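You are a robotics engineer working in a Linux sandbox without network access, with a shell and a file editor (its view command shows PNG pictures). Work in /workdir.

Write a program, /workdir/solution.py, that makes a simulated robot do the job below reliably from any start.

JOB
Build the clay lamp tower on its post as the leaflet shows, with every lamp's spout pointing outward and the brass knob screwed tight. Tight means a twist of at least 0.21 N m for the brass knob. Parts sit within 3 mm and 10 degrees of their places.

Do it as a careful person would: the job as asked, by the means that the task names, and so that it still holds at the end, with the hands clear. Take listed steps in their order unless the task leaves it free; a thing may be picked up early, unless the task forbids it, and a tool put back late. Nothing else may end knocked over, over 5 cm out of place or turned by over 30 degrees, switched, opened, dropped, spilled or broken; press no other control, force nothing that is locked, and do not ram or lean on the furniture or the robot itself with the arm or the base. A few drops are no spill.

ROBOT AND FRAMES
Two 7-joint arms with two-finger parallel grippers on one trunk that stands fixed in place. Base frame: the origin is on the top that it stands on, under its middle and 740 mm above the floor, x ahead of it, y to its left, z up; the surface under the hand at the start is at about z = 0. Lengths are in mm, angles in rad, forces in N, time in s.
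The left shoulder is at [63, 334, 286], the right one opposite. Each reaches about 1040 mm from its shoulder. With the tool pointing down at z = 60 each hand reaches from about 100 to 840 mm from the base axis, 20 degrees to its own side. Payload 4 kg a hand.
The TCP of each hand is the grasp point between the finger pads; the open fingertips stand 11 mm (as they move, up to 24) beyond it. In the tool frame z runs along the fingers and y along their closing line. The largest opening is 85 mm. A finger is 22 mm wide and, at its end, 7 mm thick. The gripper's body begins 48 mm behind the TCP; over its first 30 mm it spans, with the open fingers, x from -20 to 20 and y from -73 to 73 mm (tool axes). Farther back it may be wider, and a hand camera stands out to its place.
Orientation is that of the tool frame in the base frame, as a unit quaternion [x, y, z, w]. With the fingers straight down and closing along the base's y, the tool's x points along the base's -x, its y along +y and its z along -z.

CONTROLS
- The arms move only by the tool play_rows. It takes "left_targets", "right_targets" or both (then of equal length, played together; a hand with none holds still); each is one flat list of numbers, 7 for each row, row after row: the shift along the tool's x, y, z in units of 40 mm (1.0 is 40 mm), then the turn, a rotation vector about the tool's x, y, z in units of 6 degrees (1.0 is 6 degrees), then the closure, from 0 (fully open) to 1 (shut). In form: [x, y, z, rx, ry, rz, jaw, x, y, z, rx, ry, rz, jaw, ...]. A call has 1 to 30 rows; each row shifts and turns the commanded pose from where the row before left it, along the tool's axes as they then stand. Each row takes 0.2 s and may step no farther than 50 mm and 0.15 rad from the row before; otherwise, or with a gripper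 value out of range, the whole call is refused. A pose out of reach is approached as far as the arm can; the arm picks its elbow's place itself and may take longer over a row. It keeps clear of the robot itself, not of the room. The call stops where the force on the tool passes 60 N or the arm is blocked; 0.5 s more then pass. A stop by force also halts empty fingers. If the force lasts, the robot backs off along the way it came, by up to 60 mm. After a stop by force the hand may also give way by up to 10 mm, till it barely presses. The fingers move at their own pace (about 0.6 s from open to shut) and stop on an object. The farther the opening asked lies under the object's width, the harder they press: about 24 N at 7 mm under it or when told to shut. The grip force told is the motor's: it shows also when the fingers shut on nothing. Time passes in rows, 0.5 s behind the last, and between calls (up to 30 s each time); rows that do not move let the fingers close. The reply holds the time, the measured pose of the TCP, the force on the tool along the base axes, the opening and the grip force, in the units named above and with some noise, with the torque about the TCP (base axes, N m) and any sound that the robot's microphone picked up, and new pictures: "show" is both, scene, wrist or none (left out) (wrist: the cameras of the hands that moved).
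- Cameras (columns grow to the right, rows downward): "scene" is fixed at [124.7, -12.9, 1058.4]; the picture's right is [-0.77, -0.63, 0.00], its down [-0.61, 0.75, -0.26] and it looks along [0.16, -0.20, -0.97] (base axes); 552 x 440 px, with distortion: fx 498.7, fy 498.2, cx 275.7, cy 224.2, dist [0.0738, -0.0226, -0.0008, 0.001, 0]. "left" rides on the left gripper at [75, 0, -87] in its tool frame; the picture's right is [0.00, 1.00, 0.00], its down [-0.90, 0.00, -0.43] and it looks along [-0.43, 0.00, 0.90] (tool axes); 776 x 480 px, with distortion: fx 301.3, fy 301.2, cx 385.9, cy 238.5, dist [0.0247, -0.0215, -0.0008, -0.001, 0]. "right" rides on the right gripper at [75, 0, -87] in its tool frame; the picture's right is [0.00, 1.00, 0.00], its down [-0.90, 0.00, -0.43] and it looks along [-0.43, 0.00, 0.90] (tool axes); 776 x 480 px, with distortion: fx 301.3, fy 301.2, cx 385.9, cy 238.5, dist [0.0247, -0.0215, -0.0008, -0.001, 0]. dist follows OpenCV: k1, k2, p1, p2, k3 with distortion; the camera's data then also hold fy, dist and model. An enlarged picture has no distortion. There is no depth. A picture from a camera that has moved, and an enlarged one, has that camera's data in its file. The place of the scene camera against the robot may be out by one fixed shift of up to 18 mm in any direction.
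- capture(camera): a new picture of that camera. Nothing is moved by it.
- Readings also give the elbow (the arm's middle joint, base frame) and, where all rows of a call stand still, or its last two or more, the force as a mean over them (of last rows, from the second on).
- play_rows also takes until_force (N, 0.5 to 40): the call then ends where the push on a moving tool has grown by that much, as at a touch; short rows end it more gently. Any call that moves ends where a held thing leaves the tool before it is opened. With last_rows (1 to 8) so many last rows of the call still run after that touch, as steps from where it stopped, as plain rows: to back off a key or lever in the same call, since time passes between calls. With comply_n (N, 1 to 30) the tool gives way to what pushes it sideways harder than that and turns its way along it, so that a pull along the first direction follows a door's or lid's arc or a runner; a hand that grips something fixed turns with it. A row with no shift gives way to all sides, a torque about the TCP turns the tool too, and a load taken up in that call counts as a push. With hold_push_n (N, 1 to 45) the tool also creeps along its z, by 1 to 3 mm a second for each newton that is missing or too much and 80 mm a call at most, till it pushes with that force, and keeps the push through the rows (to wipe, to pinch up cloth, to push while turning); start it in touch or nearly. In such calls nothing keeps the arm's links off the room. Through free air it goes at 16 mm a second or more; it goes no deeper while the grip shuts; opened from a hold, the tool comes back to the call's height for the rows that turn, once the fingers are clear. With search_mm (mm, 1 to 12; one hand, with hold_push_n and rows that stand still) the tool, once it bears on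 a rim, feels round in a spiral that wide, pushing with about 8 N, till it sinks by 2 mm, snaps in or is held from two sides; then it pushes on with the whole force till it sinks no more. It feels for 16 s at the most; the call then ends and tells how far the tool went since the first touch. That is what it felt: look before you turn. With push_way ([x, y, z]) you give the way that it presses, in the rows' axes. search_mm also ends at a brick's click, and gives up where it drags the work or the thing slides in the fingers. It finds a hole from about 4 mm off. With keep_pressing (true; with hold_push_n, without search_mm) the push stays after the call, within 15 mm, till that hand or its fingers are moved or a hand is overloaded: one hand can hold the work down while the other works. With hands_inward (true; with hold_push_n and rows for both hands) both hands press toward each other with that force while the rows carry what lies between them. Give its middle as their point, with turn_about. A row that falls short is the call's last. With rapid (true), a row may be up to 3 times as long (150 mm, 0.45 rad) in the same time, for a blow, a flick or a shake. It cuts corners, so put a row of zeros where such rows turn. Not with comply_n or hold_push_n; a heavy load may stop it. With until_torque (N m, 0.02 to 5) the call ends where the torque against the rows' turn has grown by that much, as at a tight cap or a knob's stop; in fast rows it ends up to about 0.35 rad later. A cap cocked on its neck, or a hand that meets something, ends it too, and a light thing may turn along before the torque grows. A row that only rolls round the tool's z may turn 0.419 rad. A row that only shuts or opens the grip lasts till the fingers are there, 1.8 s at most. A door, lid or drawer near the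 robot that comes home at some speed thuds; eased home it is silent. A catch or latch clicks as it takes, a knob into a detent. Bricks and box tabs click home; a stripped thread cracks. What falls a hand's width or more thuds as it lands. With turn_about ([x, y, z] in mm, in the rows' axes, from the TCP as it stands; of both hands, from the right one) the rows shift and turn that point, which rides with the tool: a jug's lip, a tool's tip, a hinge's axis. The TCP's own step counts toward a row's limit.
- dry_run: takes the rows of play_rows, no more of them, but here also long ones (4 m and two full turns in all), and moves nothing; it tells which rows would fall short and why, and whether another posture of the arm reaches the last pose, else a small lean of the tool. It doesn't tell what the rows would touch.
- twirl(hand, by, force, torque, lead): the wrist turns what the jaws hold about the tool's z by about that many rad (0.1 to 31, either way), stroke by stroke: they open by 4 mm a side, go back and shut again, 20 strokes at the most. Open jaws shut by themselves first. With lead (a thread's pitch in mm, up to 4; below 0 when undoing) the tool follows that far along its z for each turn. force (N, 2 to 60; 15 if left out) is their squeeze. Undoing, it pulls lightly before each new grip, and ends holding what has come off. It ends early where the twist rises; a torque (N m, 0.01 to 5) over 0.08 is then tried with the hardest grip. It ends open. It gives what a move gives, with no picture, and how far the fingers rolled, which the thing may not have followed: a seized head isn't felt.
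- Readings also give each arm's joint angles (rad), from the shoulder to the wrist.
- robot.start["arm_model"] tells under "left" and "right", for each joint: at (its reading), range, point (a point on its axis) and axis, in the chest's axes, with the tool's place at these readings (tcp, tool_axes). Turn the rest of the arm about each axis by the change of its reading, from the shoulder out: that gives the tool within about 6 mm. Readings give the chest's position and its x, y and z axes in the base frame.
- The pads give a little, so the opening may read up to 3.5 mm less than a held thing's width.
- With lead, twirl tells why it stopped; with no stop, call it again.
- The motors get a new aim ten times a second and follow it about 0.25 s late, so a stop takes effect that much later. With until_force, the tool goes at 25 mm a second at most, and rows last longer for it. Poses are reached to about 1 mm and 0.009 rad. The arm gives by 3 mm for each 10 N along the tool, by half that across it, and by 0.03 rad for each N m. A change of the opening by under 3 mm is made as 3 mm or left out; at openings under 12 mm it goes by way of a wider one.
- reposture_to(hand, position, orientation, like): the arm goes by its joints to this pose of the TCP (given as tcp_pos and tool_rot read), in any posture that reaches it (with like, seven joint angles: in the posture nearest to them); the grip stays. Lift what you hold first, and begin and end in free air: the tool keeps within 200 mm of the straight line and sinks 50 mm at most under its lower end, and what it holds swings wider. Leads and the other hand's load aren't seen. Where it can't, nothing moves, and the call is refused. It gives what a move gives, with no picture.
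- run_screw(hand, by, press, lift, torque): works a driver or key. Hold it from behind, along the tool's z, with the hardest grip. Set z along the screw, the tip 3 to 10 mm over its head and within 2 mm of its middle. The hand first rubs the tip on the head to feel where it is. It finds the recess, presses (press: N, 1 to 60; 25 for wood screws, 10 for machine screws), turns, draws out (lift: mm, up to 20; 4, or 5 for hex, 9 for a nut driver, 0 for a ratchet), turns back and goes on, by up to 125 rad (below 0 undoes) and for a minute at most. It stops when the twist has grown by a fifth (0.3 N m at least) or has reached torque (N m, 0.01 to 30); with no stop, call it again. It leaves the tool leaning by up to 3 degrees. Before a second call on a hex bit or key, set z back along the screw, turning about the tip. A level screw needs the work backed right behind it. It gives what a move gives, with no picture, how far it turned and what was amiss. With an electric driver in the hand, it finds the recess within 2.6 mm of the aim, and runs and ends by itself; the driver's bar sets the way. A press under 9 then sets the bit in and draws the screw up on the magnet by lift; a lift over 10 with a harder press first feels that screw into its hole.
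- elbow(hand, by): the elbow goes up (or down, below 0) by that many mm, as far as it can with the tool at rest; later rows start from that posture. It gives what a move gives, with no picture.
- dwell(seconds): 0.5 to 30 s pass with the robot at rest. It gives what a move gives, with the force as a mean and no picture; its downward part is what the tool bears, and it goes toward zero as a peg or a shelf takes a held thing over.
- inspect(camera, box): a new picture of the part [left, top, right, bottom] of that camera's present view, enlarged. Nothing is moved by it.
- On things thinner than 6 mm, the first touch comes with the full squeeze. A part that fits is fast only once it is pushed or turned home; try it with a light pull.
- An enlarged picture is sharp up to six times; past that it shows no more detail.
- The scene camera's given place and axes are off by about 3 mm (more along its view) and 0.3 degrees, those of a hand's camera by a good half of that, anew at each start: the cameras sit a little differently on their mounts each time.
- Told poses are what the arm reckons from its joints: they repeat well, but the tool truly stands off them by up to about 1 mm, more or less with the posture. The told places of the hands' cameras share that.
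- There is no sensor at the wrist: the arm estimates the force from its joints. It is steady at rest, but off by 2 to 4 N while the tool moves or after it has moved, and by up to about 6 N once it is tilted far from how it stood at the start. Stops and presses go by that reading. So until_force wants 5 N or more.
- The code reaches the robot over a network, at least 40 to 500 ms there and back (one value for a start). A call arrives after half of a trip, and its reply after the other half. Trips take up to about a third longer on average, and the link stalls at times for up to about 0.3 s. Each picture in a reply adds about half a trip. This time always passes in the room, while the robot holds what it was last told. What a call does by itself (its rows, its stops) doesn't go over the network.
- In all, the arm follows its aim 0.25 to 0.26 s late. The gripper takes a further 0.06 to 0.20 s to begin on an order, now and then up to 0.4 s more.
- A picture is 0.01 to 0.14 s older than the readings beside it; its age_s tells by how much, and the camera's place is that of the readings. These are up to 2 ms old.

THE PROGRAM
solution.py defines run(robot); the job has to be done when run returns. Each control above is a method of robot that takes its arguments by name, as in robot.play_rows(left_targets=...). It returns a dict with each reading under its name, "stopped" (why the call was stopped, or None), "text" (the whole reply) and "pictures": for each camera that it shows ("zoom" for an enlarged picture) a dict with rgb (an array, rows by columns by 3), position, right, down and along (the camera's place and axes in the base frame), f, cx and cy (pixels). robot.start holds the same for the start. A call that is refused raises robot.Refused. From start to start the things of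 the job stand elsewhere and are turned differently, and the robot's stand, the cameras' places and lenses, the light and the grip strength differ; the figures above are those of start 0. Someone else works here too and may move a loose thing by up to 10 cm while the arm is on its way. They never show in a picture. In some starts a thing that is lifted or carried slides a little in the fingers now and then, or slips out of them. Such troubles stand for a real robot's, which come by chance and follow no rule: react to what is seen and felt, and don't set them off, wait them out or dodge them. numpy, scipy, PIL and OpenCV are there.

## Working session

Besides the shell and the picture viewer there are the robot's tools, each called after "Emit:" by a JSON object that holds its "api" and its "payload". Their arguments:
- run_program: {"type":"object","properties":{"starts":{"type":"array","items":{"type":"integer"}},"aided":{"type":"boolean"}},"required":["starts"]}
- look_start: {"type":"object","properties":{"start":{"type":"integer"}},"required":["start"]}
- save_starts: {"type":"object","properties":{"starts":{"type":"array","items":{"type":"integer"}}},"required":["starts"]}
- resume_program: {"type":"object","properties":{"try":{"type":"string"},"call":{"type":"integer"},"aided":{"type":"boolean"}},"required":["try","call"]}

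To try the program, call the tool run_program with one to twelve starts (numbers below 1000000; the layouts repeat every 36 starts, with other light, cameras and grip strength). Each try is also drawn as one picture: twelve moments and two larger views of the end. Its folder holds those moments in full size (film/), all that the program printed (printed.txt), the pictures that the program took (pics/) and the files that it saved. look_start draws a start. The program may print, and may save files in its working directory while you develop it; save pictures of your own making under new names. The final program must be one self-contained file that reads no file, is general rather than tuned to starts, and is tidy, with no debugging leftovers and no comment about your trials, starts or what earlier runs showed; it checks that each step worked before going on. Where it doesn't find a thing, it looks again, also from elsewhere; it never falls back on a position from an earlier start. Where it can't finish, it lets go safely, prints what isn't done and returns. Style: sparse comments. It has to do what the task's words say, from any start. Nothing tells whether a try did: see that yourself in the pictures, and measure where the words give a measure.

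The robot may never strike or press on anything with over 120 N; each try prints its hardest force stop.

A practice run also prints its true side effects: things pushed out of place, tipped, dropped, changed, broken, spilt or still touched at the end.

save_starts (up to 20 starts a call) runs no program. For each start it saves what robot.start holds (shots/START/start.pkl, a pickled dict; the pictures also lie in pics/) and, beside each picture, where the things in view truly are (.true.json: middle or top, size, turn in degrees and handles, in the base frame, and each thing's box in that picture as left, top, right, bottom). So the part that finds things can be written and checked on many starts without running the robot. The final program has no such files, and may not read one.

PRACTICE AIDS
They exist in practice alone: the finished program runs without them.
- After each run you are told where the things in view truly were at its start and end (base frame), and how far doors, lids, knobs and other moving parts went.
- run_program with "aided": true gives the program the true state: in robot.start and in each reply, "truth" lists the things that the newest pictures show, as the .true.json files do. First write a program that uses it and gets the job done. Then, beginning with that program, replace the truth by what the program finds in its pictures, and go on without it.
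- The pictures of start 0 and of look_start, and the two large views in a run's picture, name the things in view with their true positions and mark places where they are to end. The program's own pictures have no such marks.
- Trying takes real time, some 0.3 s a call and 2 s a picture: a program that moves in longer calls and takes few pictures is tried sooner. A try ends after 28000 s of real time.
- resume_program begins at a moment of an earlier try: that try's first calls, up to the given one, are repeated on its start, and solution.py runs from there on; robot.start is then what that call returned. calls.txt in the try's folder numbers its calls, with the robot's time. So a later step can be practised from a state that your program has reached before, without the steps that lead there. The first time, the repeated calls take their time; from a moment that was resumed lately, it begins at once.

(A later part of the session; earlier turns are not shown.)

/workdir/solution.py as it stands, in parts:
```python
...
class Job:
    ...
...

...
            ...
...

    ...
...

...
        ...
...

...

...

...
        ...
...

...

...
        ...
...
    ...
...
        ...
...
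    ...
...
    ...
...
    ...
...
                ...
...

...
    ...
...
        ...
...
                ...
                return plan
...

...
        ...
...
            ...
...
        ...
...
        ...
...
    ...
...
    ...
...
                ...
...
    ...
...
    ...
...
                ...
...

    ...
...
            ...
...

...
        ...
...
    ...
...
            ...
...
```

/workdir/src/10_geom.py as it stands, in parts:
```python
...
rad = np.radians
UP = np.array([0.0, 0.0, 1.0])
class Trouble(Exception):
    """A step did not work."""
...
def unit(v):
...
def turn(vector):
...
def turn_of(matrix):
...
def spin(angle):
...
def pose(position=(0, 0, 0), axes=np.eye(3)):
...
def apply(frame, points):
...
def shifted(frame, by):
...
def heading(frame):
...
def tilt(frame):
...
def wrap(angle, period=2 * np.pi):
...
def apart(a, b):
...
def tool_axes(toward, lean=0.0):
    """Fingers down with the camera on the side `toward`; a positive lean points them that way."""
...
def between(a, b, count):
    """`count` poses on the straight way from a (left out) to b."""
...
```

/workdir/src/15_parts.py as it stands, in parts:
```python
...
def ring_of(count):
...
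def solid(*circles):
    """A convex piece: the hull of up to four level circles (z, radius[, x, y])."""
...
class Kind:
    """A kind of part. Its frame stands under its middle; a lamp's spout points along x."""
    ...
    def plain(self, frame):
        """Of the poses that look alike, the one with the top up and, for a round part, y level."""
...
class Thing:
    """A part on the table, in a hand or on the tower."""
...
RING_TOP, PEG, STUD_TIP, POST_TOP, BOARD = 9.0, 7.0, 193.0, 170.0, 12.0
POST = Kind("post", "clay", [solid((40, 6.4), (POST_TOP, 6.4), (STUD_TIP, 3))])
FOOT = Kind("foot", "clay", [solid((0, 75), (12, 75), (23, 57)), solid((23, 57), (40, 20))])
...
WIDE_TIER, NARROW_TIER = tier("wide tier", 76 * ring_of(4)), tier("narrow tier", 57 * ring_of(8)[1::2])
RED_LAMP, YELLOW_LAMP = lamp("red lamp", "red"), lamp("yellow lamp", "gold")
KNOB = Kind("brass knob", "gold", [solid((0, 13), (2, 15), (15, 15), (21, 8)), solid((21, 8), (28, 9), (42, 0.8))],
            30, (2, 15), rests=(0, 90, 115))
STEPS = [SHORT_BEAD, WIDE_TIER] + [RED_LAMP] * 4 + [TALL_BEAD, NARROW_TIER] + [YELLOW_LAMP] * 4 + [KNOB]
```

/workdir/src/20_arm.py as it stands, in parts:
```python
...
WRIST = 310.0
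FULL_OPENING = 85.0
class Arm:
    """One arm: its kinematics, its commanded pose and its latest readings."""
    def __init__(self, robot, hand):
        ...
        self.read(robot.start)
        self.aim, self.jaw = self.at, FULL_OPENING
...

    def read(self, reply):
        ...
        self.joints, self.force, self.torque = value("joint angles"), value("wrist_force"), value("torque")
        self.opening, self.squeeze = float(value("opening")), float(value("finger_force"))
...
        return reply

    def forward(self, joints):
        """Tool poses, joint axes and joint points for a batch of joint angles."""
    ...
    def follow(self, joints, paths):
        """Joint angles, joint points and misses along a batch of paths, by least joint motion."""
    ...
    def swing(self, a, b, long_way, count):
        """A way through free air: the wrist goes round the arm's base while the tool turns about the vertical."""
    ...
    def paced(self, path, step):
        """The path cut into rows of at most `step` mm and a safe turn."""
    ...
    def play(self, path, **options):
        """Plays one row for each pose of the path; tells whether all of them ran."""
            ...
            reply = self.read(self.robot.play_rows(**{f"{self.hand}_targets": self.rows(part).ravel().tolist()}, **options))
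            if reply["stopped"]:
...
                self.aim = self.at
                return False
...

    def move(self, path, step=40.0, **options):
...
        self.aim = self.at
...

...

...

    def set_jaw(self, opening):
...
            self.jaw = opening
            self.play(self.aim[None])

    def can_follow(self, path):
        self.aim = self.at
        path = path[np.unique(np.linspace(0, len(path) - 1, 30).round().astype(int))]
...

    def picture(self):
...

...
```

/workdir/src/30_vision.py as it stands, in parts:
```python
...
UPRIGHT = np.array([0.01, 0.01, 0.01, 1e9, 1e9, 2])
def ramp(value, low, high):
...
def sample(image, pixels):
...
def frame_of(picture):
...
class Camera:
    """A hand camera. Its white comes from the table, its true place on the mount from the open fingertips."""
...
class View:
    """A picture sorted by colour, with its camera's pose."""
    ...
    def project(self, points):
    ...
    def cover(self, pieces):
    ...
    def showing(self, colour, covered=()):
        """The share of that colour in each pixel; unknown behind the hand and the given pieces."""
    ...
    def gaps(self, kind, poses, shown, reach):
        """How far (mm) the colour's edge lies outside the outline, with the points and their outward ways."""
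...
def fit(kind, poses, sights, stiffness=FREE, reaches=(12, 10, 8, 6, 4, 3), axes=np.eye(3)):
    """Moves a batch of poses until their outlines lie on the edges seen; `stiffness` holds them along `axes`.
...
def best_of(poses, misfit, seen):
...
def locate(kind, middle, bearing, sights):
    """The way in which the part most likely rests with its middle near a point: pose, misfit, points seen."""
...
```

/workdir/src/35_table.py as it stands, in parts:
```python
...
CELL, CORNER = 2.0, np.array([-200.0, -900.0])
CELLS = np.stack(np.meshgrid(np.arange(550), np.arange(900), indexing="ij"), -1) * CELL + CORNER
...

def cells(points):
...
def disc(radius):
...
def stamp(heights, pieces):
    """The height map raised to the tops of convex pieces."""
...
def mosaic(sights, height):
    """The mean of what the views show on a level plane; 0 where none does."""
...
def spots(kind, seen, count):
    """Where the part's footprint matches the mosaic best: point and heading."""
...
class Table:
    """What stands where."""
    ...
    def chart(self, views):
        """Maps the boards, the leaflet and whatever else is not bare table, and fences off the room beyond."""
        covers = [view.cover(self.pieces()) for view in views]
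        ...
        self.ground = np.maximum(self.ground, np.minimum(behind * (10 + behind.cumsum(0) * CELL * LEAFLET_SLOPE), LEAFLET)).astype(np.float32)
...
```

View /workdir/my/a.png

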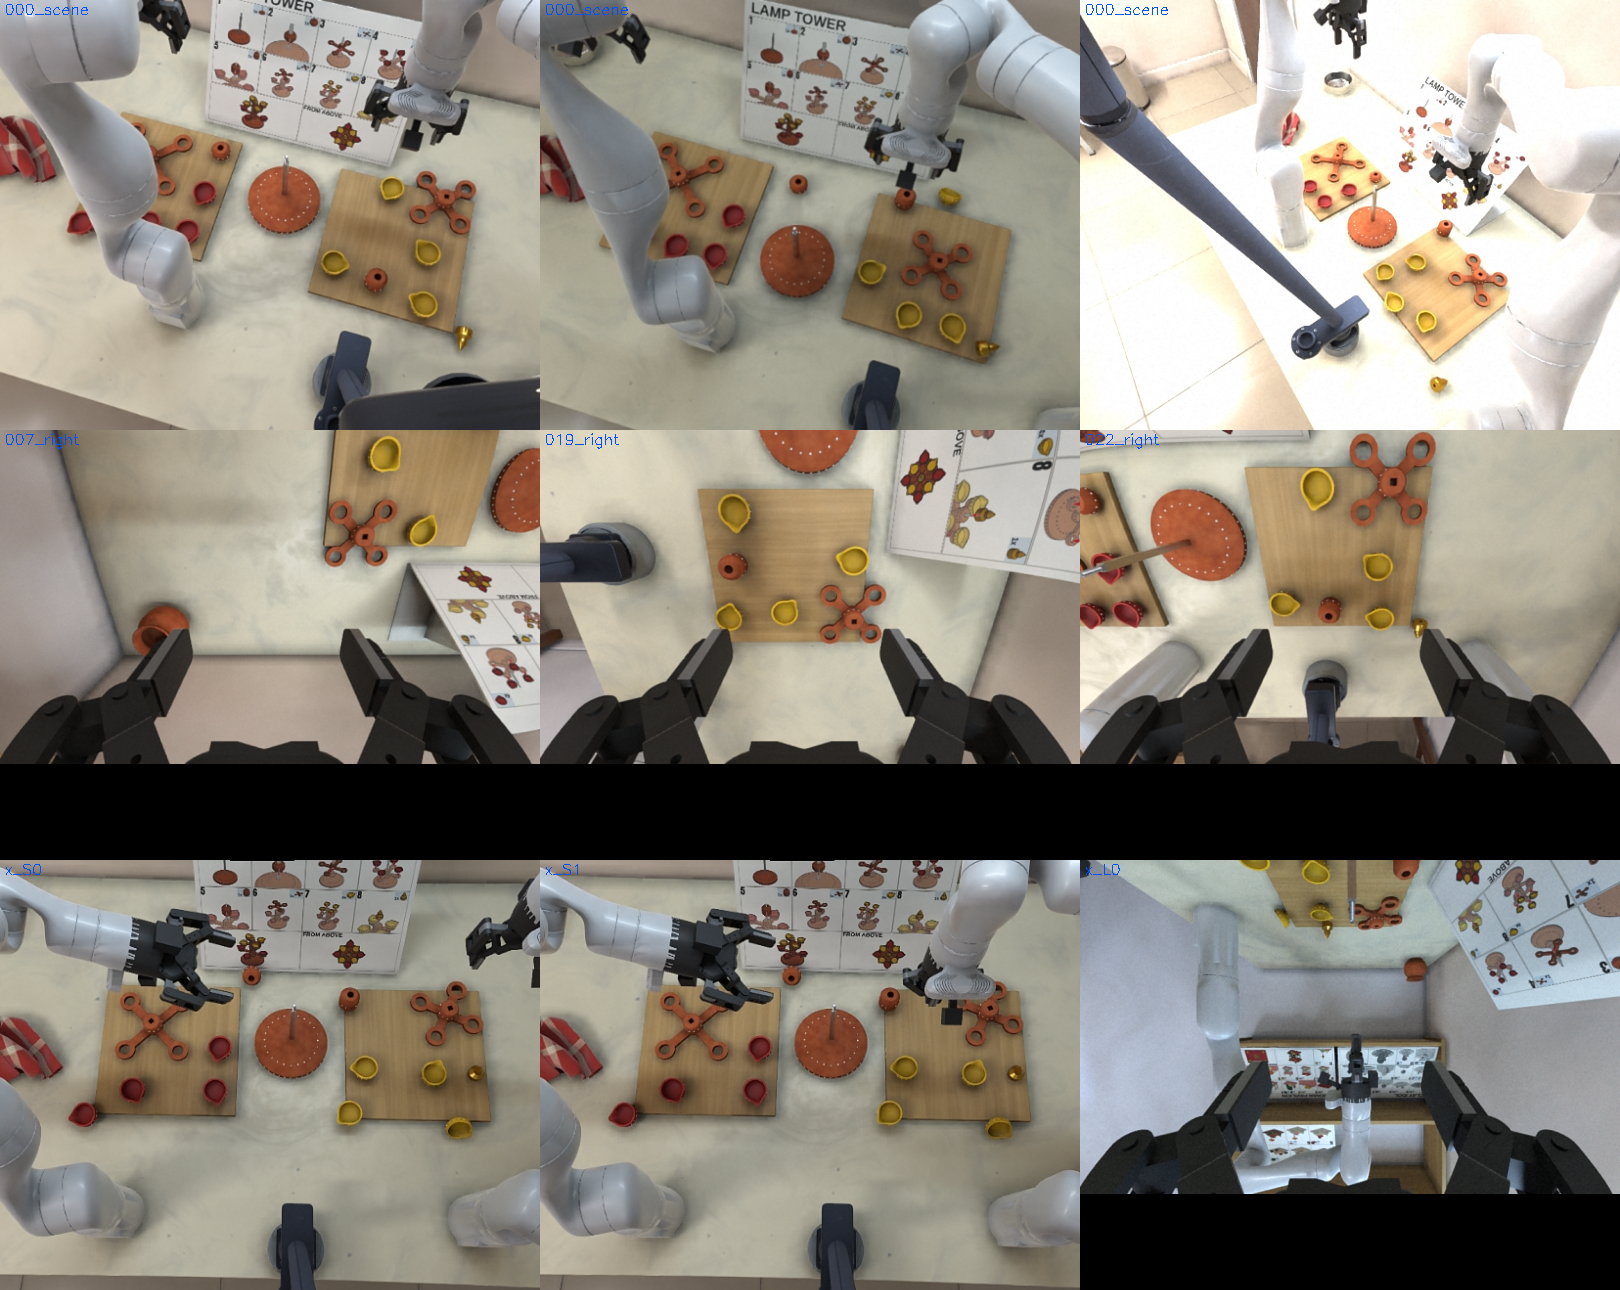

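```bash
cd /workdir
python3 - <<'EOF'
s=open('src/20_arm.py').read()
s=s.replace('''        self.aim, self.jaw = self.at, FULL_OPENING
''','''        self.aim, self.jaw = self.at, FULL_OPENING
        self.mount = np.linalg.inv(self.at) @ frame_of(robot.start["pictures"][hand])
        self.camera = self.held = self.grip = None
''')
s=s.replace('''        self.opening, self.squeeze = float(value("opening")), float(value("finger_force"))
        return reply
''','''        self.opening, self.squeeze = float(value("opening")), float(value("finger_force"))
        if getattr(self, "held", None):
            self.held.pose = self.at @ self.grip
        return reply
''')
s=s.replace('''            self.heard = reply["text"]
            if reply["stopped"]:
''','''            if reply["stopped"]:
                note("   stopped:", reply["stopped"], self.at[:3, 3], self.force, self.opening)  # dev
''')
a=s.index('    def move(self')
s=s[:a]+'''    def move(self, path, step=40.0, **options):
        """Follows the path from where the tool really is, which makes up for what it fell short before."""
        self.aim = self.at
        rows = self.paced(path, step)
        return self.play(rows if options else np.concatenate([rows, rows[-1:]]), **options)

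    def go(self, path, step=40.0):
        if not self.move(path, step) or apart(self.at, self.aim) > 6:
            raise Trouble(f"the {self.hand} arm did not get where it was sent")

    def rise(self, height):
        if self.at[2, 3] < height - 3:
            self.go(shifted(self.at, UP * (height - self.at[2, 3])), 25)

    def set_jaw(self, opening):
        if opening != self.jaw:
            self.jaw = opening
            self.play(self.aim[None])

    def can_follow(self, path):
        self.aim = self.at
        path = path[np.unique(np.linspace(0, len(path) - 1, 30).round().astype(int))]
        return "would fall short" not in self.robot.dry_run(**{f"{self.hand}_targets": self.rows(path).ravel().tolist()})["text"]

    def picture(self):
        return self.robot.capture(camera=self.hand)["pictures"][self.hand]

    def view(self, thing=None):
        """A whole picture, or an enlarged one of a thing."""
        if thing is None:
            return View(self.camera, self.picture())
        local = apply(np.linalg.inv(self.at @ self.mount), thing.pieces.reshape(-1, 3))
        pixels = local[:, :2] / np.maximum(local[:, 2:], 20) * self.camera.focal + self.camera.centre
        size, margin = self.camera.size, 14 * self.camera.focal / max(local[:, 2].mean(), 20)
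        half = size / 2 * np.clip(((np.ptp(pixels, axis=0) + 2 * margin) / size).max(), 0.25, 1)
        middle = np.clip((pixels.min(0) + pixels.max(0)) / 2, half, size - half)
        box = np.r_[middle - half, middle + half].round().astype(int).tolist()
        return View(self.camera, self.robot.inspect(camera=self.hand, box=box)["pictures"]["zoom"])
'''
open('src/20_arm.py','w').write(s)
s=open('src/35_table.py').read()
s+='''        if self.level.any():
            low, high = CELLS[self.level > 0].min(0), CELLS[self.level > 0].max(0)
            beside = (np.abs(CELLS[..., 1] - (low[1] + high[1]) / 2) > (high[1] - low[1]) / 2 + FENCE) & (CELLS[..., 0] > 170)
            self.ground[beside | (CELLS[..., 0] > high[0] + FENCE)] = WALL
'''
s=s.replace("CLUTTER, LEAFLET, LEAFLET_SLOPE = 100.0, 275.0, 1.65","CLUTTER, LEAFLET, LEAFLET_SLOPE, FENCE, WALL = 100.0, 275.0, 1.65, 245.0, 1500.0")
s=s.replace("Maps the boards, the leaflet and whatever else is not bare table.","Maps the boards, the leaflet and whatever else is not bare table, and fences off the room beyond.")
open('src/35_table.py','w').write(s)
EOF
cat > src/40_plan.py <<'EOF'


# ---------------------------------------------------------------- planning

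HOVER, PLAY = 262.0, 14.0
AZIMUTHS = np.arange(24) * np.pi / 12
LEANS = rad([-65, -50, -35, -18, 0, 18, 35, 48, 56, 63, 71, 80, 90])


def fingertip(opening):
    """How far the fingertips stand beyond the TCP."""
    return np.sqrt(57.15 ** 2 - (opening / 2 - 5) ** 2) - 32.9


def boxes(step, *spans):
    """Points on the faces of boxes (x, y, z ranges), mirrored in y."""
    points = []
    for span in spans:
        grid = np.stack(np.meshgrid(*[np.linspace(a, b, int(np.ceil((b - a) / step)) + 1) for a, b in span]), -1).reshape(-1, 3)
        points.append(grid[((grid == grid.min(0)) | (grid == grid.max(0))).any(1)])
    points = np.concatenate(points)
    return np.concatenate([points, points[points[:, 1] > 0] * [1, -1, 1]]).astype(np.float32)


def hand_shape(width):
    """Points on the fingers and on the rest of the hand, as it opens round a part of that width."""
    half, tip = width / 2, fingertip(width)
    out = half + PLAY / 2
    fingers = boxes(5, ((-7.5, 7.5), (half, out + 7), (tip - 1, tip)), ((-11, 11), (half, out + 7), (tip - 38, tip - 3)),
                    ((-8, 8), (out + 7, out + 14), (tip - 42, tip - 7)))
    body = boxes(13, ((-18, 18), (half, out + 33), (-55, tip - 43)), ((-20, 20), (0, 62 + out / 3.3), (-98, -48)),
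                 ((-55, -32), (0, 22), (-122, -85)), ((-37, 97), (0, 21), (-117, -100)), ((63, 97), (0, 21), (-100, -84)),
                 ((35, 80), (0, 47), (-175, -133)))
    tube = [np.column_stack([(38 if z > -160 else 47) * ring_of(20), np.full(20, z)]) for z in np.arange(-100, -340, -15)]
    return fingers, np.concatenate([body] + tube).astype(np.float32)


def grips_of(kind):
    """Tool poses in the part's frame (by azimuth, lean and place on the pads) and what speaks against each."""
    low, high = kind.band
    azimuth, lean, height, depth = (grid.reshape(len(AZIMUTHS), len(LEANS), -1) for grid in np.meshgrid(
        AZIMUTHS, LEANS, np.linspace(max(low + 3, high - 14), high + 2, 5), [8.0, 12.0, 18.0], indexing="ij"))
    axes, tip = tool_axes(azimuth, lean), fingertip(kind.width)
    tools = pose(height[..., None] * UP - axes[..., 2] * (tip - depth)[..., None], axes)
    band = apply(np.linalg.inv(tools), np.outer(np.arange(low, high + 0.1, 0.5), UP))
    touch = ((np.abs(band[..., 0]) < 9.5) & (np.abs(band[..., 2] - tip + 18) < 16)).sum(-1) / 2
    cost = np.where(touch < 5, np.inf, 0.25 * np.maximum(12 - touch, 0)) + 0.06 * np.maximum(13 - depth, 0)
    if kind.period > np.pi:
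        askew = np.abs(wrap(azimuth, np.pi))
        cost += np.where(askew > rad(50), np.inf, askew ** 2)
    elif kind.period:
        cost[apply(tools, np.concatenate(hand_shape(kind.width))[::3])[..., 2].min(-1) < RING_TOP + 2.5] = np.inf
    return tools, cost


class Room:
    """The space that one arm may use."""

    def __init__(self, table, arm, other, without=None):
        columns = [solid((0, 50), (WALL, 50))] + [solid((0, 50, *a.base), (335, 50, *a.base)) for a in (arm, other)]
        elbow, wrist = other.forward(other.joints[None])[2][0, [3, 5], :2]
        columns += [solid((WALL, 60, *other.base), (WALL, 60, *elbow)), solid((WALL, 60, *elbow), (WALL, 60, *wrist)),
                    solid((WALL, 110, *wrist), (WALL, 110, *other.at[:2, 3]))]
        heights = stamp(table.ground, table.pieces(without) + columns)
        self.maps = {distance: cv2.dilate(heights, disc(distance)) for distance in (2, 6, 8, 16)}
        self.maps[45] = cv2.dilate(cv2.dilate(self.maps[16], disc(15)), disc(14))

    def above(self, points, *distances):
        index = cells(points)
        return [(points[..., 2] - self.maps[distance][index]).min(-1) for distance in distances]

    def crowding(self, tools, shape):
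        """For each tool pose: 0 with room to spare, more where it is tight, infinite where the hand would touch."""
        cost = np.zeros(len(tools))
        for first in range(0, len(tools), 1000):
            part = tools[first:first + 1000].astype(np.float32)
            (fingers, wider), (body, widest) = self.above(apply(part, shape[0]), 2, 6), self.above(apply(part, shape[1]), 8, 16)
            cost[first:first + 1000] = np.where((fingers < 1.8) | (body < 4), np.inf, ramp(wider, 4.5, 1.5) + ramp(widest, 14, 2))
        return cost

    def clear(self, path, joint_points, shape):
        forearm = joint_points[:, [3]] + np.linspace(0, 1, 8)[:, None] * (joint_points[:, [5]] - joint_points[:, [3]])
        dense = np.concatenate([between(path[:-1], path[1:], 3).reshape(-1, 4, 4), path[:1]])
        return self.above(forearm, 45)[0].min() > 50 and np.isfinite(self.crowding(dense, shape)).all()


def hovering(tools):
    return shifted(tools, np.maximum(HOVER - tools[..., 2, 3], 0)[..., None] * UP)


def awkward(arm, tools):
    """A quick guess at how badly the poses suit the arm."""
    wrist = tools[..., :3, 3] - WRIST * tools[..., :3, 2] - arm.points[1]
    facing = (unit(tools[..., :2, 0] + tools[..., :2, 2]) * unit(wrist[..., :2])).sum(-1)
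    far = np.maximum(np.linalg.norm(wrist, axis=-1), np.linalg.norm(wrist + (hovering(tools) - tools)[..., :3, 3], axis=-1))
    near = np.linalg.norm(wrist, axis=-1)
    return np.where((near < 250) | (far > 728), np.inf, 0.35 * (1 - facing) + ramp(near, 330, 250) + ramp(far, 640, 730))


def strain(arm, joints, paths):
    """Plays the paths through: their cost, the joint angles and the joints' places."""
    angles, places, misses = arm.follow(joints, paths)
    margin = np.minimum(angles - arm.limits[:, 0], arm.limits[:, 1] - angles)
    cost = 3 * np.maximum(0.3 - margin.min(1), 0).sum(-1) + 0.06 * np.abs(np.diff(angles, axis=1)).sum((1, 2))
    cost += ramp(np.abs(angles[..., 5]).min(1), 0.3, 0.05)
    return np.where((margin[:, 1:].min((1, 2)) < 0.03) | (misses.max(1) > 3), np.inf, cost), angles, places


class Routes:
    """For each goal the better of the two ways round: up, across, and straight down onto it."""

    ACROSS, DOWN = 18, 4

    def __init__(self, arm, joints, starts, goals):
        starts, over = np.broadcast_to(hovering(starts), goals.shape), hovering(goals)
        paths = np.concatenate([np.concatenate([starts[:, None], arm.swing(starts, over, long_way, self.ACROSS - 1),
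                                                between(over, goals, self.DOWN)], 1) for long_way in (0, 1)])
        cost, angles, places = strain(arm, np.tile(np.broadcast_to(joints, (len(goals), 7)), (2, 1)), paths)
        best = cost.reshape(2, -1).argmin(0) * len(goals) + np.arange(len(goals))
        self.cost, self.paths, self.places, self.joints = cost[best], paths[best], places[best], angles[best, self.ACROSS - 1]

    def clear(self, index, room, shape):
        return room.clear(self.paths[index], self.places[index], shape)


def slant(tools):
    """The cost of a hand that does not point straight down, and above all of fingers that do not close level."""
    return np.where(tools[..., 2, 2] > 0.05, np.inf, 0.8 * (1 + tools[..., 2, 2]) + 3 * tools[..., 2, 1] ** 2)


def plan_fetch(arms, rooms, thing, targets, active):
    """The best arm, grip and way over the part, such that it can then be brought to one of the targets."""
    shape, (grips, cost) = hand_shape(thing.kind.width), grips_of(thing.kind)
    picks = thing.pose @ grips
    places = targets[:, None, None, None] @ grips
    options = []
    for arm, room in zip(arms, rooms):
        at_pick = cost + slant(picks) + awkward(arm, picks)
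        at_pick[np.isfinite(at_pick)] += room.crowding(picks[np.isfinite(at_pick)], shape)
        total = at_pick + slant(places) + awkward(arm, places)
        total[np.isfinite(total)] += room.crowding(places[np.isfinite(total)], shape)
        best = np.argsort(total.min(-1), axis=None)[:160]
        index = np.unravel_index(best[np.isfinite(total.min(-1).flat[best])], total.shape[:-1])
        index += (total.argmin(-1)[index],)
        if len(index[0]):
            there = Routes(arm, arm.joints, arm.at, picks[index[1:]])
            onward = Routes(arm, there.joints, picks[index[1:]], places[index])
            total = total[index] + there.cost + onward.cost + 0.3 * (arm is not active)
            options += [(total[i], arm, room, there, onward, i, grips[index[1:]][i]) for i in np.flatnonzero(np.isfinite(total))]
    for total, arm, room, there, onward, i, grip in sorted(options, key=lambda option: option[0])[:60]:
        if there.clear(i, room, shape) and onward.clear(i, room, shape) and arm.can_follow(there.paths[i]):
            return total, arm, grip, there.paths[i, :Routes.ACROSS]


def plan_reach(arm, room, goals, width):
    """The best of the tool poses and the way to over it."""
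    shape = hand_shape(width)
    cost = slant(goals) + awkward(arm, goals) + room.crowding(goals, shape)
    index = np.argsort(cost)[:min(60, np.isfinite(cost).sum())]
    if len(index):
        routes = Routes(arm, arm.joints, arm.at, goals[index])
        cost = cost[index] + routes.cost
        for i in np.argsort(cost)[:min(20, np.isfinite(cost).sum())]:
            if routes.clear(i, room, shape) and arm.can_follow(routes.paths[i]):
                return index[i], routes.paths[i, :Routes.ACROSS]
EOF
cat > src/50_job.py <<'EOF'


# ---------------------------------------------------------------- the job

HIGH, STAND_OFF, KNOB_REST, GUARD = 325.0, 70.0, 183.0, 9.0
OFFSETS = np.array([(x, y, 0) for x in range(-200, 201, 50) for y in range(-200, 201, 50) if x * x + y * y <= 230 ** 2], float)
ON_TOWER = np.array([0.01, 0.01, 3, 1e9, 1e9, 2])


class Job:
    def __init__(self, robot):
        self.robot, self.table = robot, Table()
        self.arms = [Arm(robot, hand) for hand in ("left", "right")]
        self.active, self.centre = None, (self.arms[0].at[:2, 3] + self.arms[1].at[:2, 3]) / 2
        self.stack, self.done = FOOT.height, []

    def other(self, arm):
        return self.arms[arm is self.arms[0]]

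    def room(self, arm, without=None):
        return Room(self.table, arm, self.other(arm), without or arm.held)

    # ------------------------------------------------------------ looking

    def post_at(self, arm, ahead, aside):
        """A pose high over the work, with the hand straight down and the camera ahead."""
        point = np.array([np.clip(self.centre[0], 300, 400) + ahead, self.centre[1] + arm.side * aside]) - arm.base
        return pose([*(arm.base + unit(point) * np.clip(np.linalg.norm(point), 200, 570)), HIGH], tool_axes(0.0))

    def cross(self, arm, goal):
        """Takes an empty hand up and over to a high pose."""
        arm.rise(HOVER)
        routes = Routes(arm, arm.joints, hovering(shifted(arm.at, UP * (HIGH - arm.at[2, 3]))), goal[None])
        path = routes.paths[0, :Routes.ACROSS]
        if np.isfinite(routes.cost[0]) and arm.can_follow(path):
            return arm.go(path)
        note("   reposture", arm.hand, arm.joints)  # dev
        arm.rise(HIGH)
        like = [0.0, 0.3, 0.0, 1.6, 0.0, 1.2, 0.0]
        arm.read(self.robot.reposture_to(hand=arm.hand, position=goal[:3, 3].tolist(), like=like,
                                         orientation=Rotation.from_matrix(goal[:3, :3]).as_quat().tolist()))

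    def park(self, arm):
        if apart(arm.at, self.post_at(arm, -80, 390)) > 10:
            self.cross(arm, self.post_at(arm, -80, 390))
            arm.read(self.robot.elbow(hand=arm.hand, by=200))

    def begin(self):
        """Turns the cameras to the work and finds its middle."""
        for arm in self.arms:
            arm.rise(HIGH)
        for arm in self.arms:
            arm.pictures = [self.robot.start["pictures"][arm.hand], arm.picture()]
            self.cross(arm, pose([400, arm.at[1, 3], HIGH], tool_axes(0.0)))
            arm.read(self.robot.elbow(hand=arm.hand, by=200))
            arm.pictures.append(arm.picture())
            arm.camera = Camera(arm.pictures)
        views = [View(arm.camera, picture) for arm in self.arms for picture in arm.pictures[1:]]
        for self.centre, _ in spots(FOOT, mosaic([(view, view.showing("clay")) for view in views], 15), 1):
            note("centre", self.centre)  # dev

    def survey(self, shift=0.0):
        """Pictures the whole table and finds every loose part anew."""
        for arm in sorted(self.arms, key=lambda arm: -arm.side * (arm.at[1, 3] - self.centre[1])):
            arm.set_jaw(FULL_OPENING)
            self.park(arm)
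        views = []
        for arm in self.arms:
            pictures = []
            for ahead, aside in ((130, 390), (130, 110), (-80, 110), (-80, 390)):
                self.cross(arm, self.post_at(arm, ahead + shift, aside - abs(shift)))
                pictures.append(arm.picture())
            if not self.table.things:
                arm.camera = Camera(arm.pictures + pictures)
            views += [View(arm.camera, picture) for picture in pictures]
            self.park(arm)
        self.active, self.table.things = None, [thing for thing in self.table.things if thing.placed and self.done]
        self.table.find(views)
        self.table.chart(views)
        report(self, views)  # dev
        if not self.table.all(FOOT):
            raise Trouble("the foot was not found")

    def study(self, arm, thing, count):
        """Enlarged views of a thing from places near the hand where the fingers and their load don't hide it."""
        wide, room, start, views = arm.view(), self.room(arm), arm.at, []
        free = (~(wide.hidden | wide.cover(arm.held.pieces if arm.held else ()))).astype(np.float32)
        points = thing.pieces[:, ::4].reshape(-1, 3)
        score = np.nan_to_num(sample(free, wide.project(points - OFFSETS[:, None])[0])).mean(1)
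        score -= np.linalg.norm(OFFSETS, axis=1) / 1000
        goals, shape = shifted(np.broadcast_to(start, (len(OFFSETS), 4, 4)), OFFSETS), hand_shape(arm.jaw - PLAY)
        for _ in range(count):
            paths = between(arm.at, goals, 6)
            cost, _, places = strain(arm, arm.joints, paths)
            for i in np.argsort(0.1 * cost - score)[:np.isfinite(cost).sum()]:
                if room.clear(paths[i], places[i], shape) and arm.can_follow(paths[i]):
                    arm.go(goals[i])
                    score += np.minimum(np.linalg.norm(OFFSETS - OFFSETS[i], axis=1), 150) / 400
                    note("   look", thing.kind.name, OFFSETS[i])  # dev
                    break
            views.append(arm.view(thing))
        return views

    def settle(self, thing, views):
        """Stands an upright part exactly on the board or the table."""
        level = self.table.level[cells(thing.pose[:3, 3])]
        if tilt(thing.pose) < 0.01 and abs(thing.pose[2, 3] - level) < 4:
            frame = shifted(thing.pose, UP * (level - thing.pose[2, 3]))
            thing.pose = fit(thing.kind, frame, self.table.sights(thing, views), UPRIGHT * [1, 1, 1e11, 1, 1, 1], (4, 3, 3))[0][0]

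    def examine(self, arm, thing):
        """Finds out closely how a loose part lies."""
        thing.views = self.study(arm, thing, 2)
        thing.pose, misfit, seen = locate(thing.kind, thing.middle, heading(thing.pose), self.table.sights(thing, thing.views))
        self.settle(thing, thing.views)
        check(self, "examine", thing, misfit, seen, thing.views)  # dev
        if misfit > 1.2 or seen < 20:
            raise Trouble(f"the {thing.kind.name} is not where it was")

    def confirm(self, arm, thing):
        """A last look before the fingers go round the part."""
        view = arm.view(thing)
        frames, misfit, seen = fit(thing.kind, thing.pose, self.table.sights(thing, [view]), UPRIGHT * [1, 1, 1e11, 1, 1, 100], (8, 6, 4, 3))
        check(self, "confirm %.1f" % apart(frames[0], thing.pose), thing, misfit[0], seen[0], [view])  # dev
        if seen[0] > 8 and (misfit[0] > 1.4 or apart(frames[0], thing.pose) > 4):
            raise Trouble(f"the {thing.kind.name} has been moved")

    def feel(self, arm):
        """Finds out how the part sits in the fingers."""
        thing = arm.held
        if abs(arm.opening - thing.kind.width) > 6 or arm.squeeze < 5:
            raise Trouble(f"the {thing.kind.name} is not in the fingers")
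        view = arm.view(thing)
        across, axis = arm.at[:3, 1], thing.pose[:3, 2]
        axes = Rotation.from_matrix(np.column_stack([np.cross(across, axis), across, axis])).as_matrix()
        sights, square = self.table.sights(thing, [view]), 3e3 if thing.kind.period > np.pi else 1e6
        steady = fit(thing.kind, thing.pose, sights, [2, 50, 20, 10 * square, 1e5, 10], (5, 4, 3, 3), axes)
        starts = pose(thing.middle, turn(np.outer(rad([-40, -20, 0, 20, 40]), across))) @ shifted(thing.pose, -thing.middle)
        slid = best_of(*fit(thing.kind, starts, sights, [0.1, 50, 0.1, square, 20, 10], axes=axes))
        before, (frame, misfit, seen) = thing.pose, slid if slid[1] < 0.7 * steady[1][0] - 0.05 else best_of(*steady)
        arm.grip, thing.pose = np.linalg.inv(arm.at) @ frame, frame
        check(self, "feel %.2f/%.2f d%s r%s | d%s r%s" % (steady[1][0], slid[1], *change(before, steady[0][0], axes), *change(before, slid[0], axes)), thing, misfit, seen, [view])  # dev
        return misfit < 1.2

    # ------------------------------------------------------------ the tower

    @property
    def top(self):
        """The highest part of the tower that stands out enough to be measured."""
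        return [thing for thing in self.table.all(FOOT) + self.done if thing.kind in (FOOT, WIDE_TIER, NARROW_TIER)][-1]

    def find_tower(self, arm, count=2):
        top = self.top
        views = self.study(arm, top, count)
        frames, misfit, seen = fit(top.kind, top.pose, self.table.sights(top, views), ON_TOWER)
        shift = (frames[0] - top.pose)[:3, 3] * [1, 1, 0]
        note("   tower", shift, "dz %.1f dyaw %.1f" % (frames[0, 2, 3] - top.pose[2, 3], np.degrees(wrap(heading(frames[0]) - heading(top.pose)))))  # dev
        if misfit[0] > 1.3 or seen[0] < 20:
            check(self, "tower", top, misfit[0], seen[0], views)  # dev
            raise Trouble("the tower is not where it was")
        for thing in self.table.things:
            if thing.placed:
                thing.pose = shifted(thing.pose, shift)
        if top.kind.period:
            top.pose[:3, :3] = frames[0, :3, :3]
        check(self, "tower", top, misfit[0], seen[0], views)  # dev

    def seats(self, kind):
        """All the poses in which the part would be in its place."""
        top = self.top
        if kind in (RED_LAMP, YELLOW_LAMP):
            rings = top.pose @ pose([[*seat, RING_TOP - PEG] for seat in top.kind.seats], spin(np.arctan2(*top.kind.seats.T[::-1])))
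            return np.array([ring for ring in rings if all(apart(ring, thing.pose) > 25 for thing in self.done if thing.kind is kind)])
        bearings = self.post_heading + np.arange(4) * np.pi / 2 if kind.period else np.arange(12) * np.pi / 6
        seats = pose([*top.pose[:2, 3], KNOB_REST if kind is KNOB else self.stack], spin(bearings))
        return seats if kind.flip is None else np.concatenate([seats, seats @ kind.flip])

    def measure_post(self):
        """Finds the heading of the square post from straight above."""
        goals = pose(self.top.pose[:3, 3] * [1, 1, 0] + UP * 235, tool_axes(AZIMUTHS, 0.3))
        goals[:, :2, 3] = 2 * goals[:, :2, 3] - (goals @ self.arms[0].mount)[:, :2, 3]
        arm, _ = self.reach(goals, FULL_OPENING - PLAY)
        self.find_tower(arm)
        goal = shifted(arm.at, (self.top.pose - arm.at @ arm.mount @ pose(arm.camera.offset))[:3, 3] * [1, 1, 0])
        arm.go(goal)
        arm.go(shifted(goal, UP * (225 - goal[2, 3])))
        tip = Thing(Kind("tip", "clay", [solid((POST_TOP, 3), (STUD_TIP, 3))]), self.top.pose * [1, 1, 1, 1])  # dev
        tip.pose = pose([*self.top.pose[:2, 3], 0])  # dev
        self.post_heading = post_truth(self, arm.view(tip))  # dev

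    # ------------------------------------------------------------ handling

    def take_over(self, arm):
        if self.active is not arm and self.active:
            self.park(self.active)
        self.active = arm

    def reach(self, goals, width):
        """Brings either empty hand over one of the tool poses."""
        for arm in sorted(self.arms, key=lambda arm: awkward(arm, goals).min() + 0.3 * (arm is not self.active)):
            self.take_over(arm)
            found = plan_reach(arm, self.room(arm), goals, width)
            if found:
                arm.set_jaw(width + PLAY)
                arm.go(found[1])
                return arm, found[0]
        raise Trouble("no arm reaches the tower")

    def rests(self, thing, lean):
        """Poses in which the part would lie on a free spot close by."""
        heights = stamp(self.table.ground, self.table.pieces(thing))
        flat = (heights == self.table.level) & (cv2.morphologyEx(heights, cv2.MORPH_GRADIENT, disc(2)) == 0)
        space = np.minimum(cv2.distanceTransform(flat.astype(np.uint8), cv2.DIST_L2, 5) * CELL, 35 + np.abs(thing.kind.pieces[..., :2]).max())
        home = np.array([np.clip(self.centre[0], 330, 380), self.centre[1] + 250 * np.sign(thing.pose[1, 3] - self.centre[1])])
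        cell = np.unravel_index((space - np.linalg.norm(CELLS - home, axis=-1) / 10).argmax(), space.shape)
        frames = pose(axes=spin(np.arange(8) * np.pi / 4)[:, None] @ turn([0, lean, 0]) @ spin(np.arange(4 if lean else 1) * np.pi / 2))
        frames = frames.reshape(-1, 4, 4)
        lowest = apply(frames, thing.kind.pieces.reshape(-1, 3))[..., 2].min(1)
        frames = shifted(frames, np.r_[CELLS[cell], heights[cell]] - lowest[:, None] * UP)
        return frames if thing.kind.flip is None or lean else np.concatenate([frames, frames @ thing.kind.flip])

    def choose(self, thing):
        """A plan to pick the part up: for its place if that can be done at one go, else to set it down better."""
        for parked in (False, True):
            if parked:
                self.take_over(None)
            rooms = [self.room(arm, thing) for arm in self.arms]
            plan = plan_fetch(self.arms, rooms, thing, self.seats(thing.kind), self.active)
            if plan and (parked or plan[0] < 6):
                return plan
        for lean in thing.kind.rests[:2]:
            note("   via a rest", lean)  # dev
            plan = plan_fetch(self.arms, rooms, thing, self.rests(thing, lean), self.active)
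            if plan:
                return plan
        raise Trouble(f"there is no way to take the {thing.kind.name}")

    def fetch(self, kind):
        loose = [thing for thing in self.table.all(kind) if not thing.placed]
        if not loose:
            raise Trouble(f"no {kind.name} was found")
        thing = max(loose, key=lambda thing: tilt(thing.pose))
        while True:
            cost, arm, grip, path = self.choose(thing)
            note("plan", kind.name, arm.hand, "cost %.1f" % cost, describe(thing, grip))  # dev
            self.take_over(arm)
            arm.set_jaw(kind.width + PLAY if thing.views else FULL_OPENING)
            arm.go(path)
            if thing.views:
                break
            self.examine(arm, thing)
        goal = thing.pose @ grip
        arm.go(shifted(goal, UP * STAND_OFF), 30)
        self.confirm(arm, thing)
        arm.go(shifted(goal, UP * 45), 15)
        if not arm.move(goal, 5, until_force=GUARD) and arm.at[2, 3] > goal[2, 3] + 2:
            raise Trouble(f"the fingers met something on the way to the {kind.name}")
        arm.set_jaw(kind.width - 8)
        note("   gripped", arm.opening, arm.squeeze, arm.at[:3, 3] - goal[:3, 3], arm.force)  # dev
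        if abs(arm.opening - kind.width) > 5 or arm.squeeze < 5:
            raise Trouble(f"the fingers missed the {kind.name}")
        arm.grip = np.linalg.inv(arm.at) @ thing.pose
        arm.grip[1, 3] -= apply(arm.grip, np.mean(kind.band) * UP[None])[0, 1]
        arm.held, thing.views = thing, []
        arm.go(shifted(arm.at, UP * 20), 8)
        arm.rise(HOVER)
        return arm

    def aim_for(self, arm, targets):
        """Carries the part over the best of the targets and tells which that is."""
        found = plan_reach(arm, self.room(arm), targets @ np.linalg.inv(arm.grip), arm.held.kind.width)
        if found:
            arm.go(found[1])
            return found[0]

    def release(self, arm):
        thing, arm.held = arm.held, None
        arm.set_jaw(thing.kind.width + PLAY)
        arm.go(shifted(arm.at, UP * 25), 8)
        arm.rise(HOVER)

    def lower(self, arm, target, entry, press):
        """Lowers the part to the target, whose mouth lies `entry` higher; tells by how much it stopped short."""
        goal = target @ np.linalg.inv(arm.grip)
        for height, step in ((entry + 30, 30), (entry + 14, 8), (entry + 6, 4)):
            if arm.at[2, 3] > goal[2, 3] + height:
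                arm.go(shifted(goal, UP * height), step)
        note("   over the mouth", arm.at[:3, 3] - goal[:3, 3], np.degrees(turn_of(arm.at[:3, :3] @ goal[:3, :3].T)), arm.force)  # dev
        for height, step in ((entry - 3, 2), (5, 5), (-press, 1.5)):
            if arm.at[2, 3] > goal[2, 3] + height + 1 and not arm.move(shifted(goal, UP * height), step, until_force=GUARD):
                break
        note("   lowered", arm.at[:3, 3] - goal[:3, 3], np.degrees(turn_of(arm.at[:3, :3] @ goal[:3, :3].T)), arm.force, arm.opening)  # dev
        return arm.at[2, 3] - goal[2, 3]

    def deliver(self, arm):
        """Puts the held part in its place; tells whether that worked."""
        thing, kind = arm.held, arm.held.kind
        on_post = kind not in (RED_LAMP, YELLOW_LAMP)
        for attempt in range(3):
            self.feel(arm)
            index = self.aim_for(arm, self.seats(kind))
            if index is None:
                return False
            self.find_tower(arm, 2 if on_post else 1)
            self.feel(arm)
            index = self.aim_for(arm, self.seats(kind))
            if index is None:
                return False
            seat = self.seats(kind)[index]
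            bottom = apply(seat, kind.pieces.reshape(-1, 3))[:, 2].min()
            short = self.lower(arm, seat, STUD_TIP - bottom if on_post else PEG, 3 if on_post and kind is not KNOB else 0)
            if short < 3.5:
                self.release(arm)
                thing.pose, thing.placed = kind.plain(seat), True
                self.done.append(thing)
                self.stack += kind.height * on_post
                return True
            arm.rise(HOVER)
        return False

    def set_down(self, arm):
        thing = arm.held
        for lean in thing.kind.rests:
            rests = self.rests(thing, lean)
            index = self.aim_for(arm, rests)
            if index is not None:
                self.lower(arm, rests[index], 4, 1)
                return self.release(arm)
        raise Trouble(f"there is no place to set the {thing.kind.name} down")

    def recover(self):
        for arm in self.arms:
            if arm.held and abs(arm.opening - arm.held.kind.width) < 6 and arm.squeeze > 5:
                arm.rise(HOVER)
                self.set_down(arm)
            arm.held = None
            if arm.at[2, 3] < HOVER - 3:
                arm.set_jaw(min(max(arm.jaw, arm.opening + PLAY), FULL_OPENING))
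                arm.rise(HOVER)

    def add(self, kind):
        if kind in (WIDE_TIER, NARROW_TIER):
            self.measure_post()
        for attempt in range(3):
            arm = self.fetch(kind)
            if self.deliver(arm):
                return
            self.set_down(arm)
        raise Trouble(f"the {kind.name} would not go into its place")

    def tighten(self):
        knob = self.done[-1]
        over = lambda: pose([*self.top.pose[:2, 3], KNOB_REST + 3 + fingertip(KNOB.width)], tool_axes(AZIMUTHS))
        arm, index = self.reach(over(), KNOB.width)
        self.find_tower(arm)
        arm, index = self.reach(over(), KNOB.width)
        goal = over()[index]
        arm.go(shifted(goal, UP * 45), 15)
        if not arm.move(goal, 4, until_force=GUARD):
            raise Trouble("the fingers met something on the way to the knob")
        for _ in range(6):
            reply = arm.read(self.robot.twirl(hand=arm.hand, by=31, force=15, torque=0.32, lead=1.0))
            note("   twirl", reply["stopped"], arm.at[:3, 3] - goal[:3, 3], arm.opening, reply["text"].split("chest axes")[-1].split("\n", 1)[-1].replace("\n", "; "))  # dev
            if "torque" in (reply["stopped"] or ""):
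                break
        arm.jaw = KNOB.width + PLAY
        arm.go(shifted(arm.at, UP * 25), 8)
        arm.rise(HOVER)

    def insist(self, step, *arguments):
        """Does a step; after trouble it tidies up, looks at the whole table again and starts the step anew."""
        for attempt in range(4):
            try:
                if attempt:
                    self.recover()
                    self.survey((0, 40, -40)[attempt - 1])
                return step(*arguments)
            except Trouble as trouble:
                print(f"{trouble}; trying again")
                note("TROUBLE", trouble)  # dev
                failure = trouble
        raise failure

    def build(self):
        self.begin()
        self.insist(self.survey)
        for kind in STEPS:
            self.insist(self.add, kind)
        self.insist(self.tighten)
        self.take_over(None)


def run(robot):
    robot = watch(robot)  # dev
    job = Job(robot)
    job.build()
EOF
cat > src/05_dev.py <<'EOF'
import time, pickle, sys, os
_log = open("log.txt", "w", buffering=1)
_state = {"time": 0.0, "truth": {}, "n": 0, "t0": time.time()}
np.set_printoptions(precision=1, suppress=True, linewidth=200)
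_names = {'foot': 'lamp tower foot', 'red lamp': 'red oil lamp', 'yellow lamp': 'yellow oil lamp'}
def note(*a):
    print("%5.0f" % _state["time"], *a, file=_log)
class _Watch:
    def __init__(s, robot): s._r, s.start, s.Refused = robot, robot.start, robot.Refused; s._see(robot.start)
    def _see(s, r):
        _state["time"] = r.get("time", _state["time"])
        if r.get("truth") and r.get("pictures"): _state["truth"] = r["truth"]; _state.setdefault("all", []).extend(r["truth"])
    def __getattr__(s, name):
        def call(**kw):
            r = getattr(s._r, name)(**kw); _state["n"] += 1; s._see(r); return r
        return call
def watch(robot): return _Watch(robot)
def _mid(kind, P):
    c = kind.middle[0] + ([4, 0, 0] if 'lamp' in kind.name else 0)
    if kind is FOOT: c = np.array([0, 0, 96.5])
    return P[:3, :3] @ c + P[:3, 3]
def _err(thing, truth):
    k, P = thing.kind, thing.pose
    c = [t for t in truth if t["name"] == _names.get(k.name, k.name)]
    if not c: return "at %s tilt %.0f" % (thing.middle, np.degrees(tilt(P))), 0
    t = min(c[::-1], key=lambda t: np.linalg.norm(_mid(k, P) - t["centre"])); e = _mid(k, P) - t["centre"]
    yaw = np.degrees(np.arctan2(P[1, 0], P[0, 0])) + (90 if 'lamp' in k.name else 0)
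    dy = wrap(yaw - t['yaw'], np.degrees(k.period)) if k.period and t['tilt'] < 10 else 0
    tt = min(t['tilt'], 180 - t['tilt']) if 'bead' in k.name else t['tilt']; mt = np.degrees(tilt(P))
    if 'bead' in k.name: mt = min(mt, 180 - mt)
    return "err %s tilt %.0f/%d dyaw %.1f" % (e, mt, tt, dy), np.linalg.norm(e) > 4.5 or abs(mt - tt) > 8 or abs(dy) > 6
def _overlay(v, thing, shown, size=300):
    gap, valid, rim, normal, scale = [a[0] for a in v.gaps(thing.kind, thing.pose[None], shown, 3)]
    px, _ = v.project(rim); c = (px.min(0) + px.max(0)) / 2; k = size / 2 / (np.ptp(px, axis=0).max() * 0.62)
    im = cv2.warpAffine(np.clip(v.rgb[:, :, ::-1], 0, 255).astype('u1'), np.array([[k, 0, size / 2 - k * c[0]], [0, k, size / 2 - k * c[1]]]), (size, size))
    e, _ = v.project(rim + normal * gap[:, None])
    for a, b, ok in zip((px - c) * k + size / 2, (e - c) * k + size / 2, valid):
        a, b = tuple(np.round(a).astype(int).tolist()), tuple(np.round(b).astype(int).tolist())
        if ok: cv2.line(im, a, b, (255, 0, 0), 1)
        cv2.circle(im, a, 1, (0, 255, 0) if ok else (255, 0, 255), -1)
    return im
def check(job, what, thing, misfit, seen, views):
    tag = "%04d_%s_%s" % (_state["n"], what.split()[0], thing.kind.name.replace(" ", ""))
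    note("  ", what, thing.kind.name, "m%.2f n%d" % (misfit, seen), _err(thing, _state["truth"])[0], "#%d" % _state["n"])
    cv2.imwrite("o_" + tag + ".jpg", np.hstack([_overlay(v, thing, s) for v, s in job.table.sights(thing, views)]))
def report(job, views):
    note("survey:", len(job.table.things), "things; offsets", *[a.camera.offset for a in job.arms], "real %.0f" % (time.time() - _state["t0"]))
    for th in job.table.things:
        s, bad = _err(th, _state.get("all", [])[-200:])
        if bad and th.kind is not POST: note("   off:", th.kind.name, th.middle, s)
    H = stamp(job.table.ground, job.table.pieces())
    cv2.imwrite("o_%04d_map.jpg" % _state["n"], cv2.applyColorMap((np.sqrt(np.minimum(H, 300) / 300) * 255).astype('u1'), cv2.COLORMAP_TURBO)[::-1, ::-1])
def change(a, b, axes):
    return (b[:3, 3] - a[:3, 3]) @ axes, np.degrees(turn_of(b[:3, :3] @ a[:3, :3].T)) @ axes
def describe(thing, grip):
    T = thing.pose @ grip
    return "tilt %.0f lean %.0f az %.0f z %.0f | world slant %.0f toward %.0f" % (np.degrees(tilt(thing.pose)), np.degrees(np.arctan2(grip[2, 0], -grip[2, 2])), np.degrees(np.arctan2(grip[0, 1], -grip[1, 1])), grip[2, 3], np.degrees(np.arccos(min(1, -T[2, 2]))), np.degrees(np.arctan2(T[0, 1], -T[1, 1])))
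def post_truth(job, view):
    t = [t for t in _state["all"] if "foot" in t["name"]][-1]
    pickle.dump(dict(rgb=view.rgb.astype('u1'), frame=view.frame, focal=view.focal, centre=view.centre, yaw=t["yaw"], at=job.top.pose), open("post_%04d.pkl" % _state["n"], "wb"))
    return rad(t["yaw"])
EOF
cat > build.sh <<'EOF'
#!/bin/sh
cd /workdir
parts="src/15_parts.py src/30_vision.py src/20_arm.py src/35_table.py src/40_plan.py src/50_job.py"
if [ "$1" = final ]; then cat src/10_geom.py $parts | grep -v '# dev$' > solution.py
else cat src/10_geom.py src/05_dev.py $parts $1 > solution.py; fi
python3 -m py_compile solution.py && wc -l solution.py
EOF
chmod +x build.sh; ./build.sh
```

```text
1225 solution.py
```

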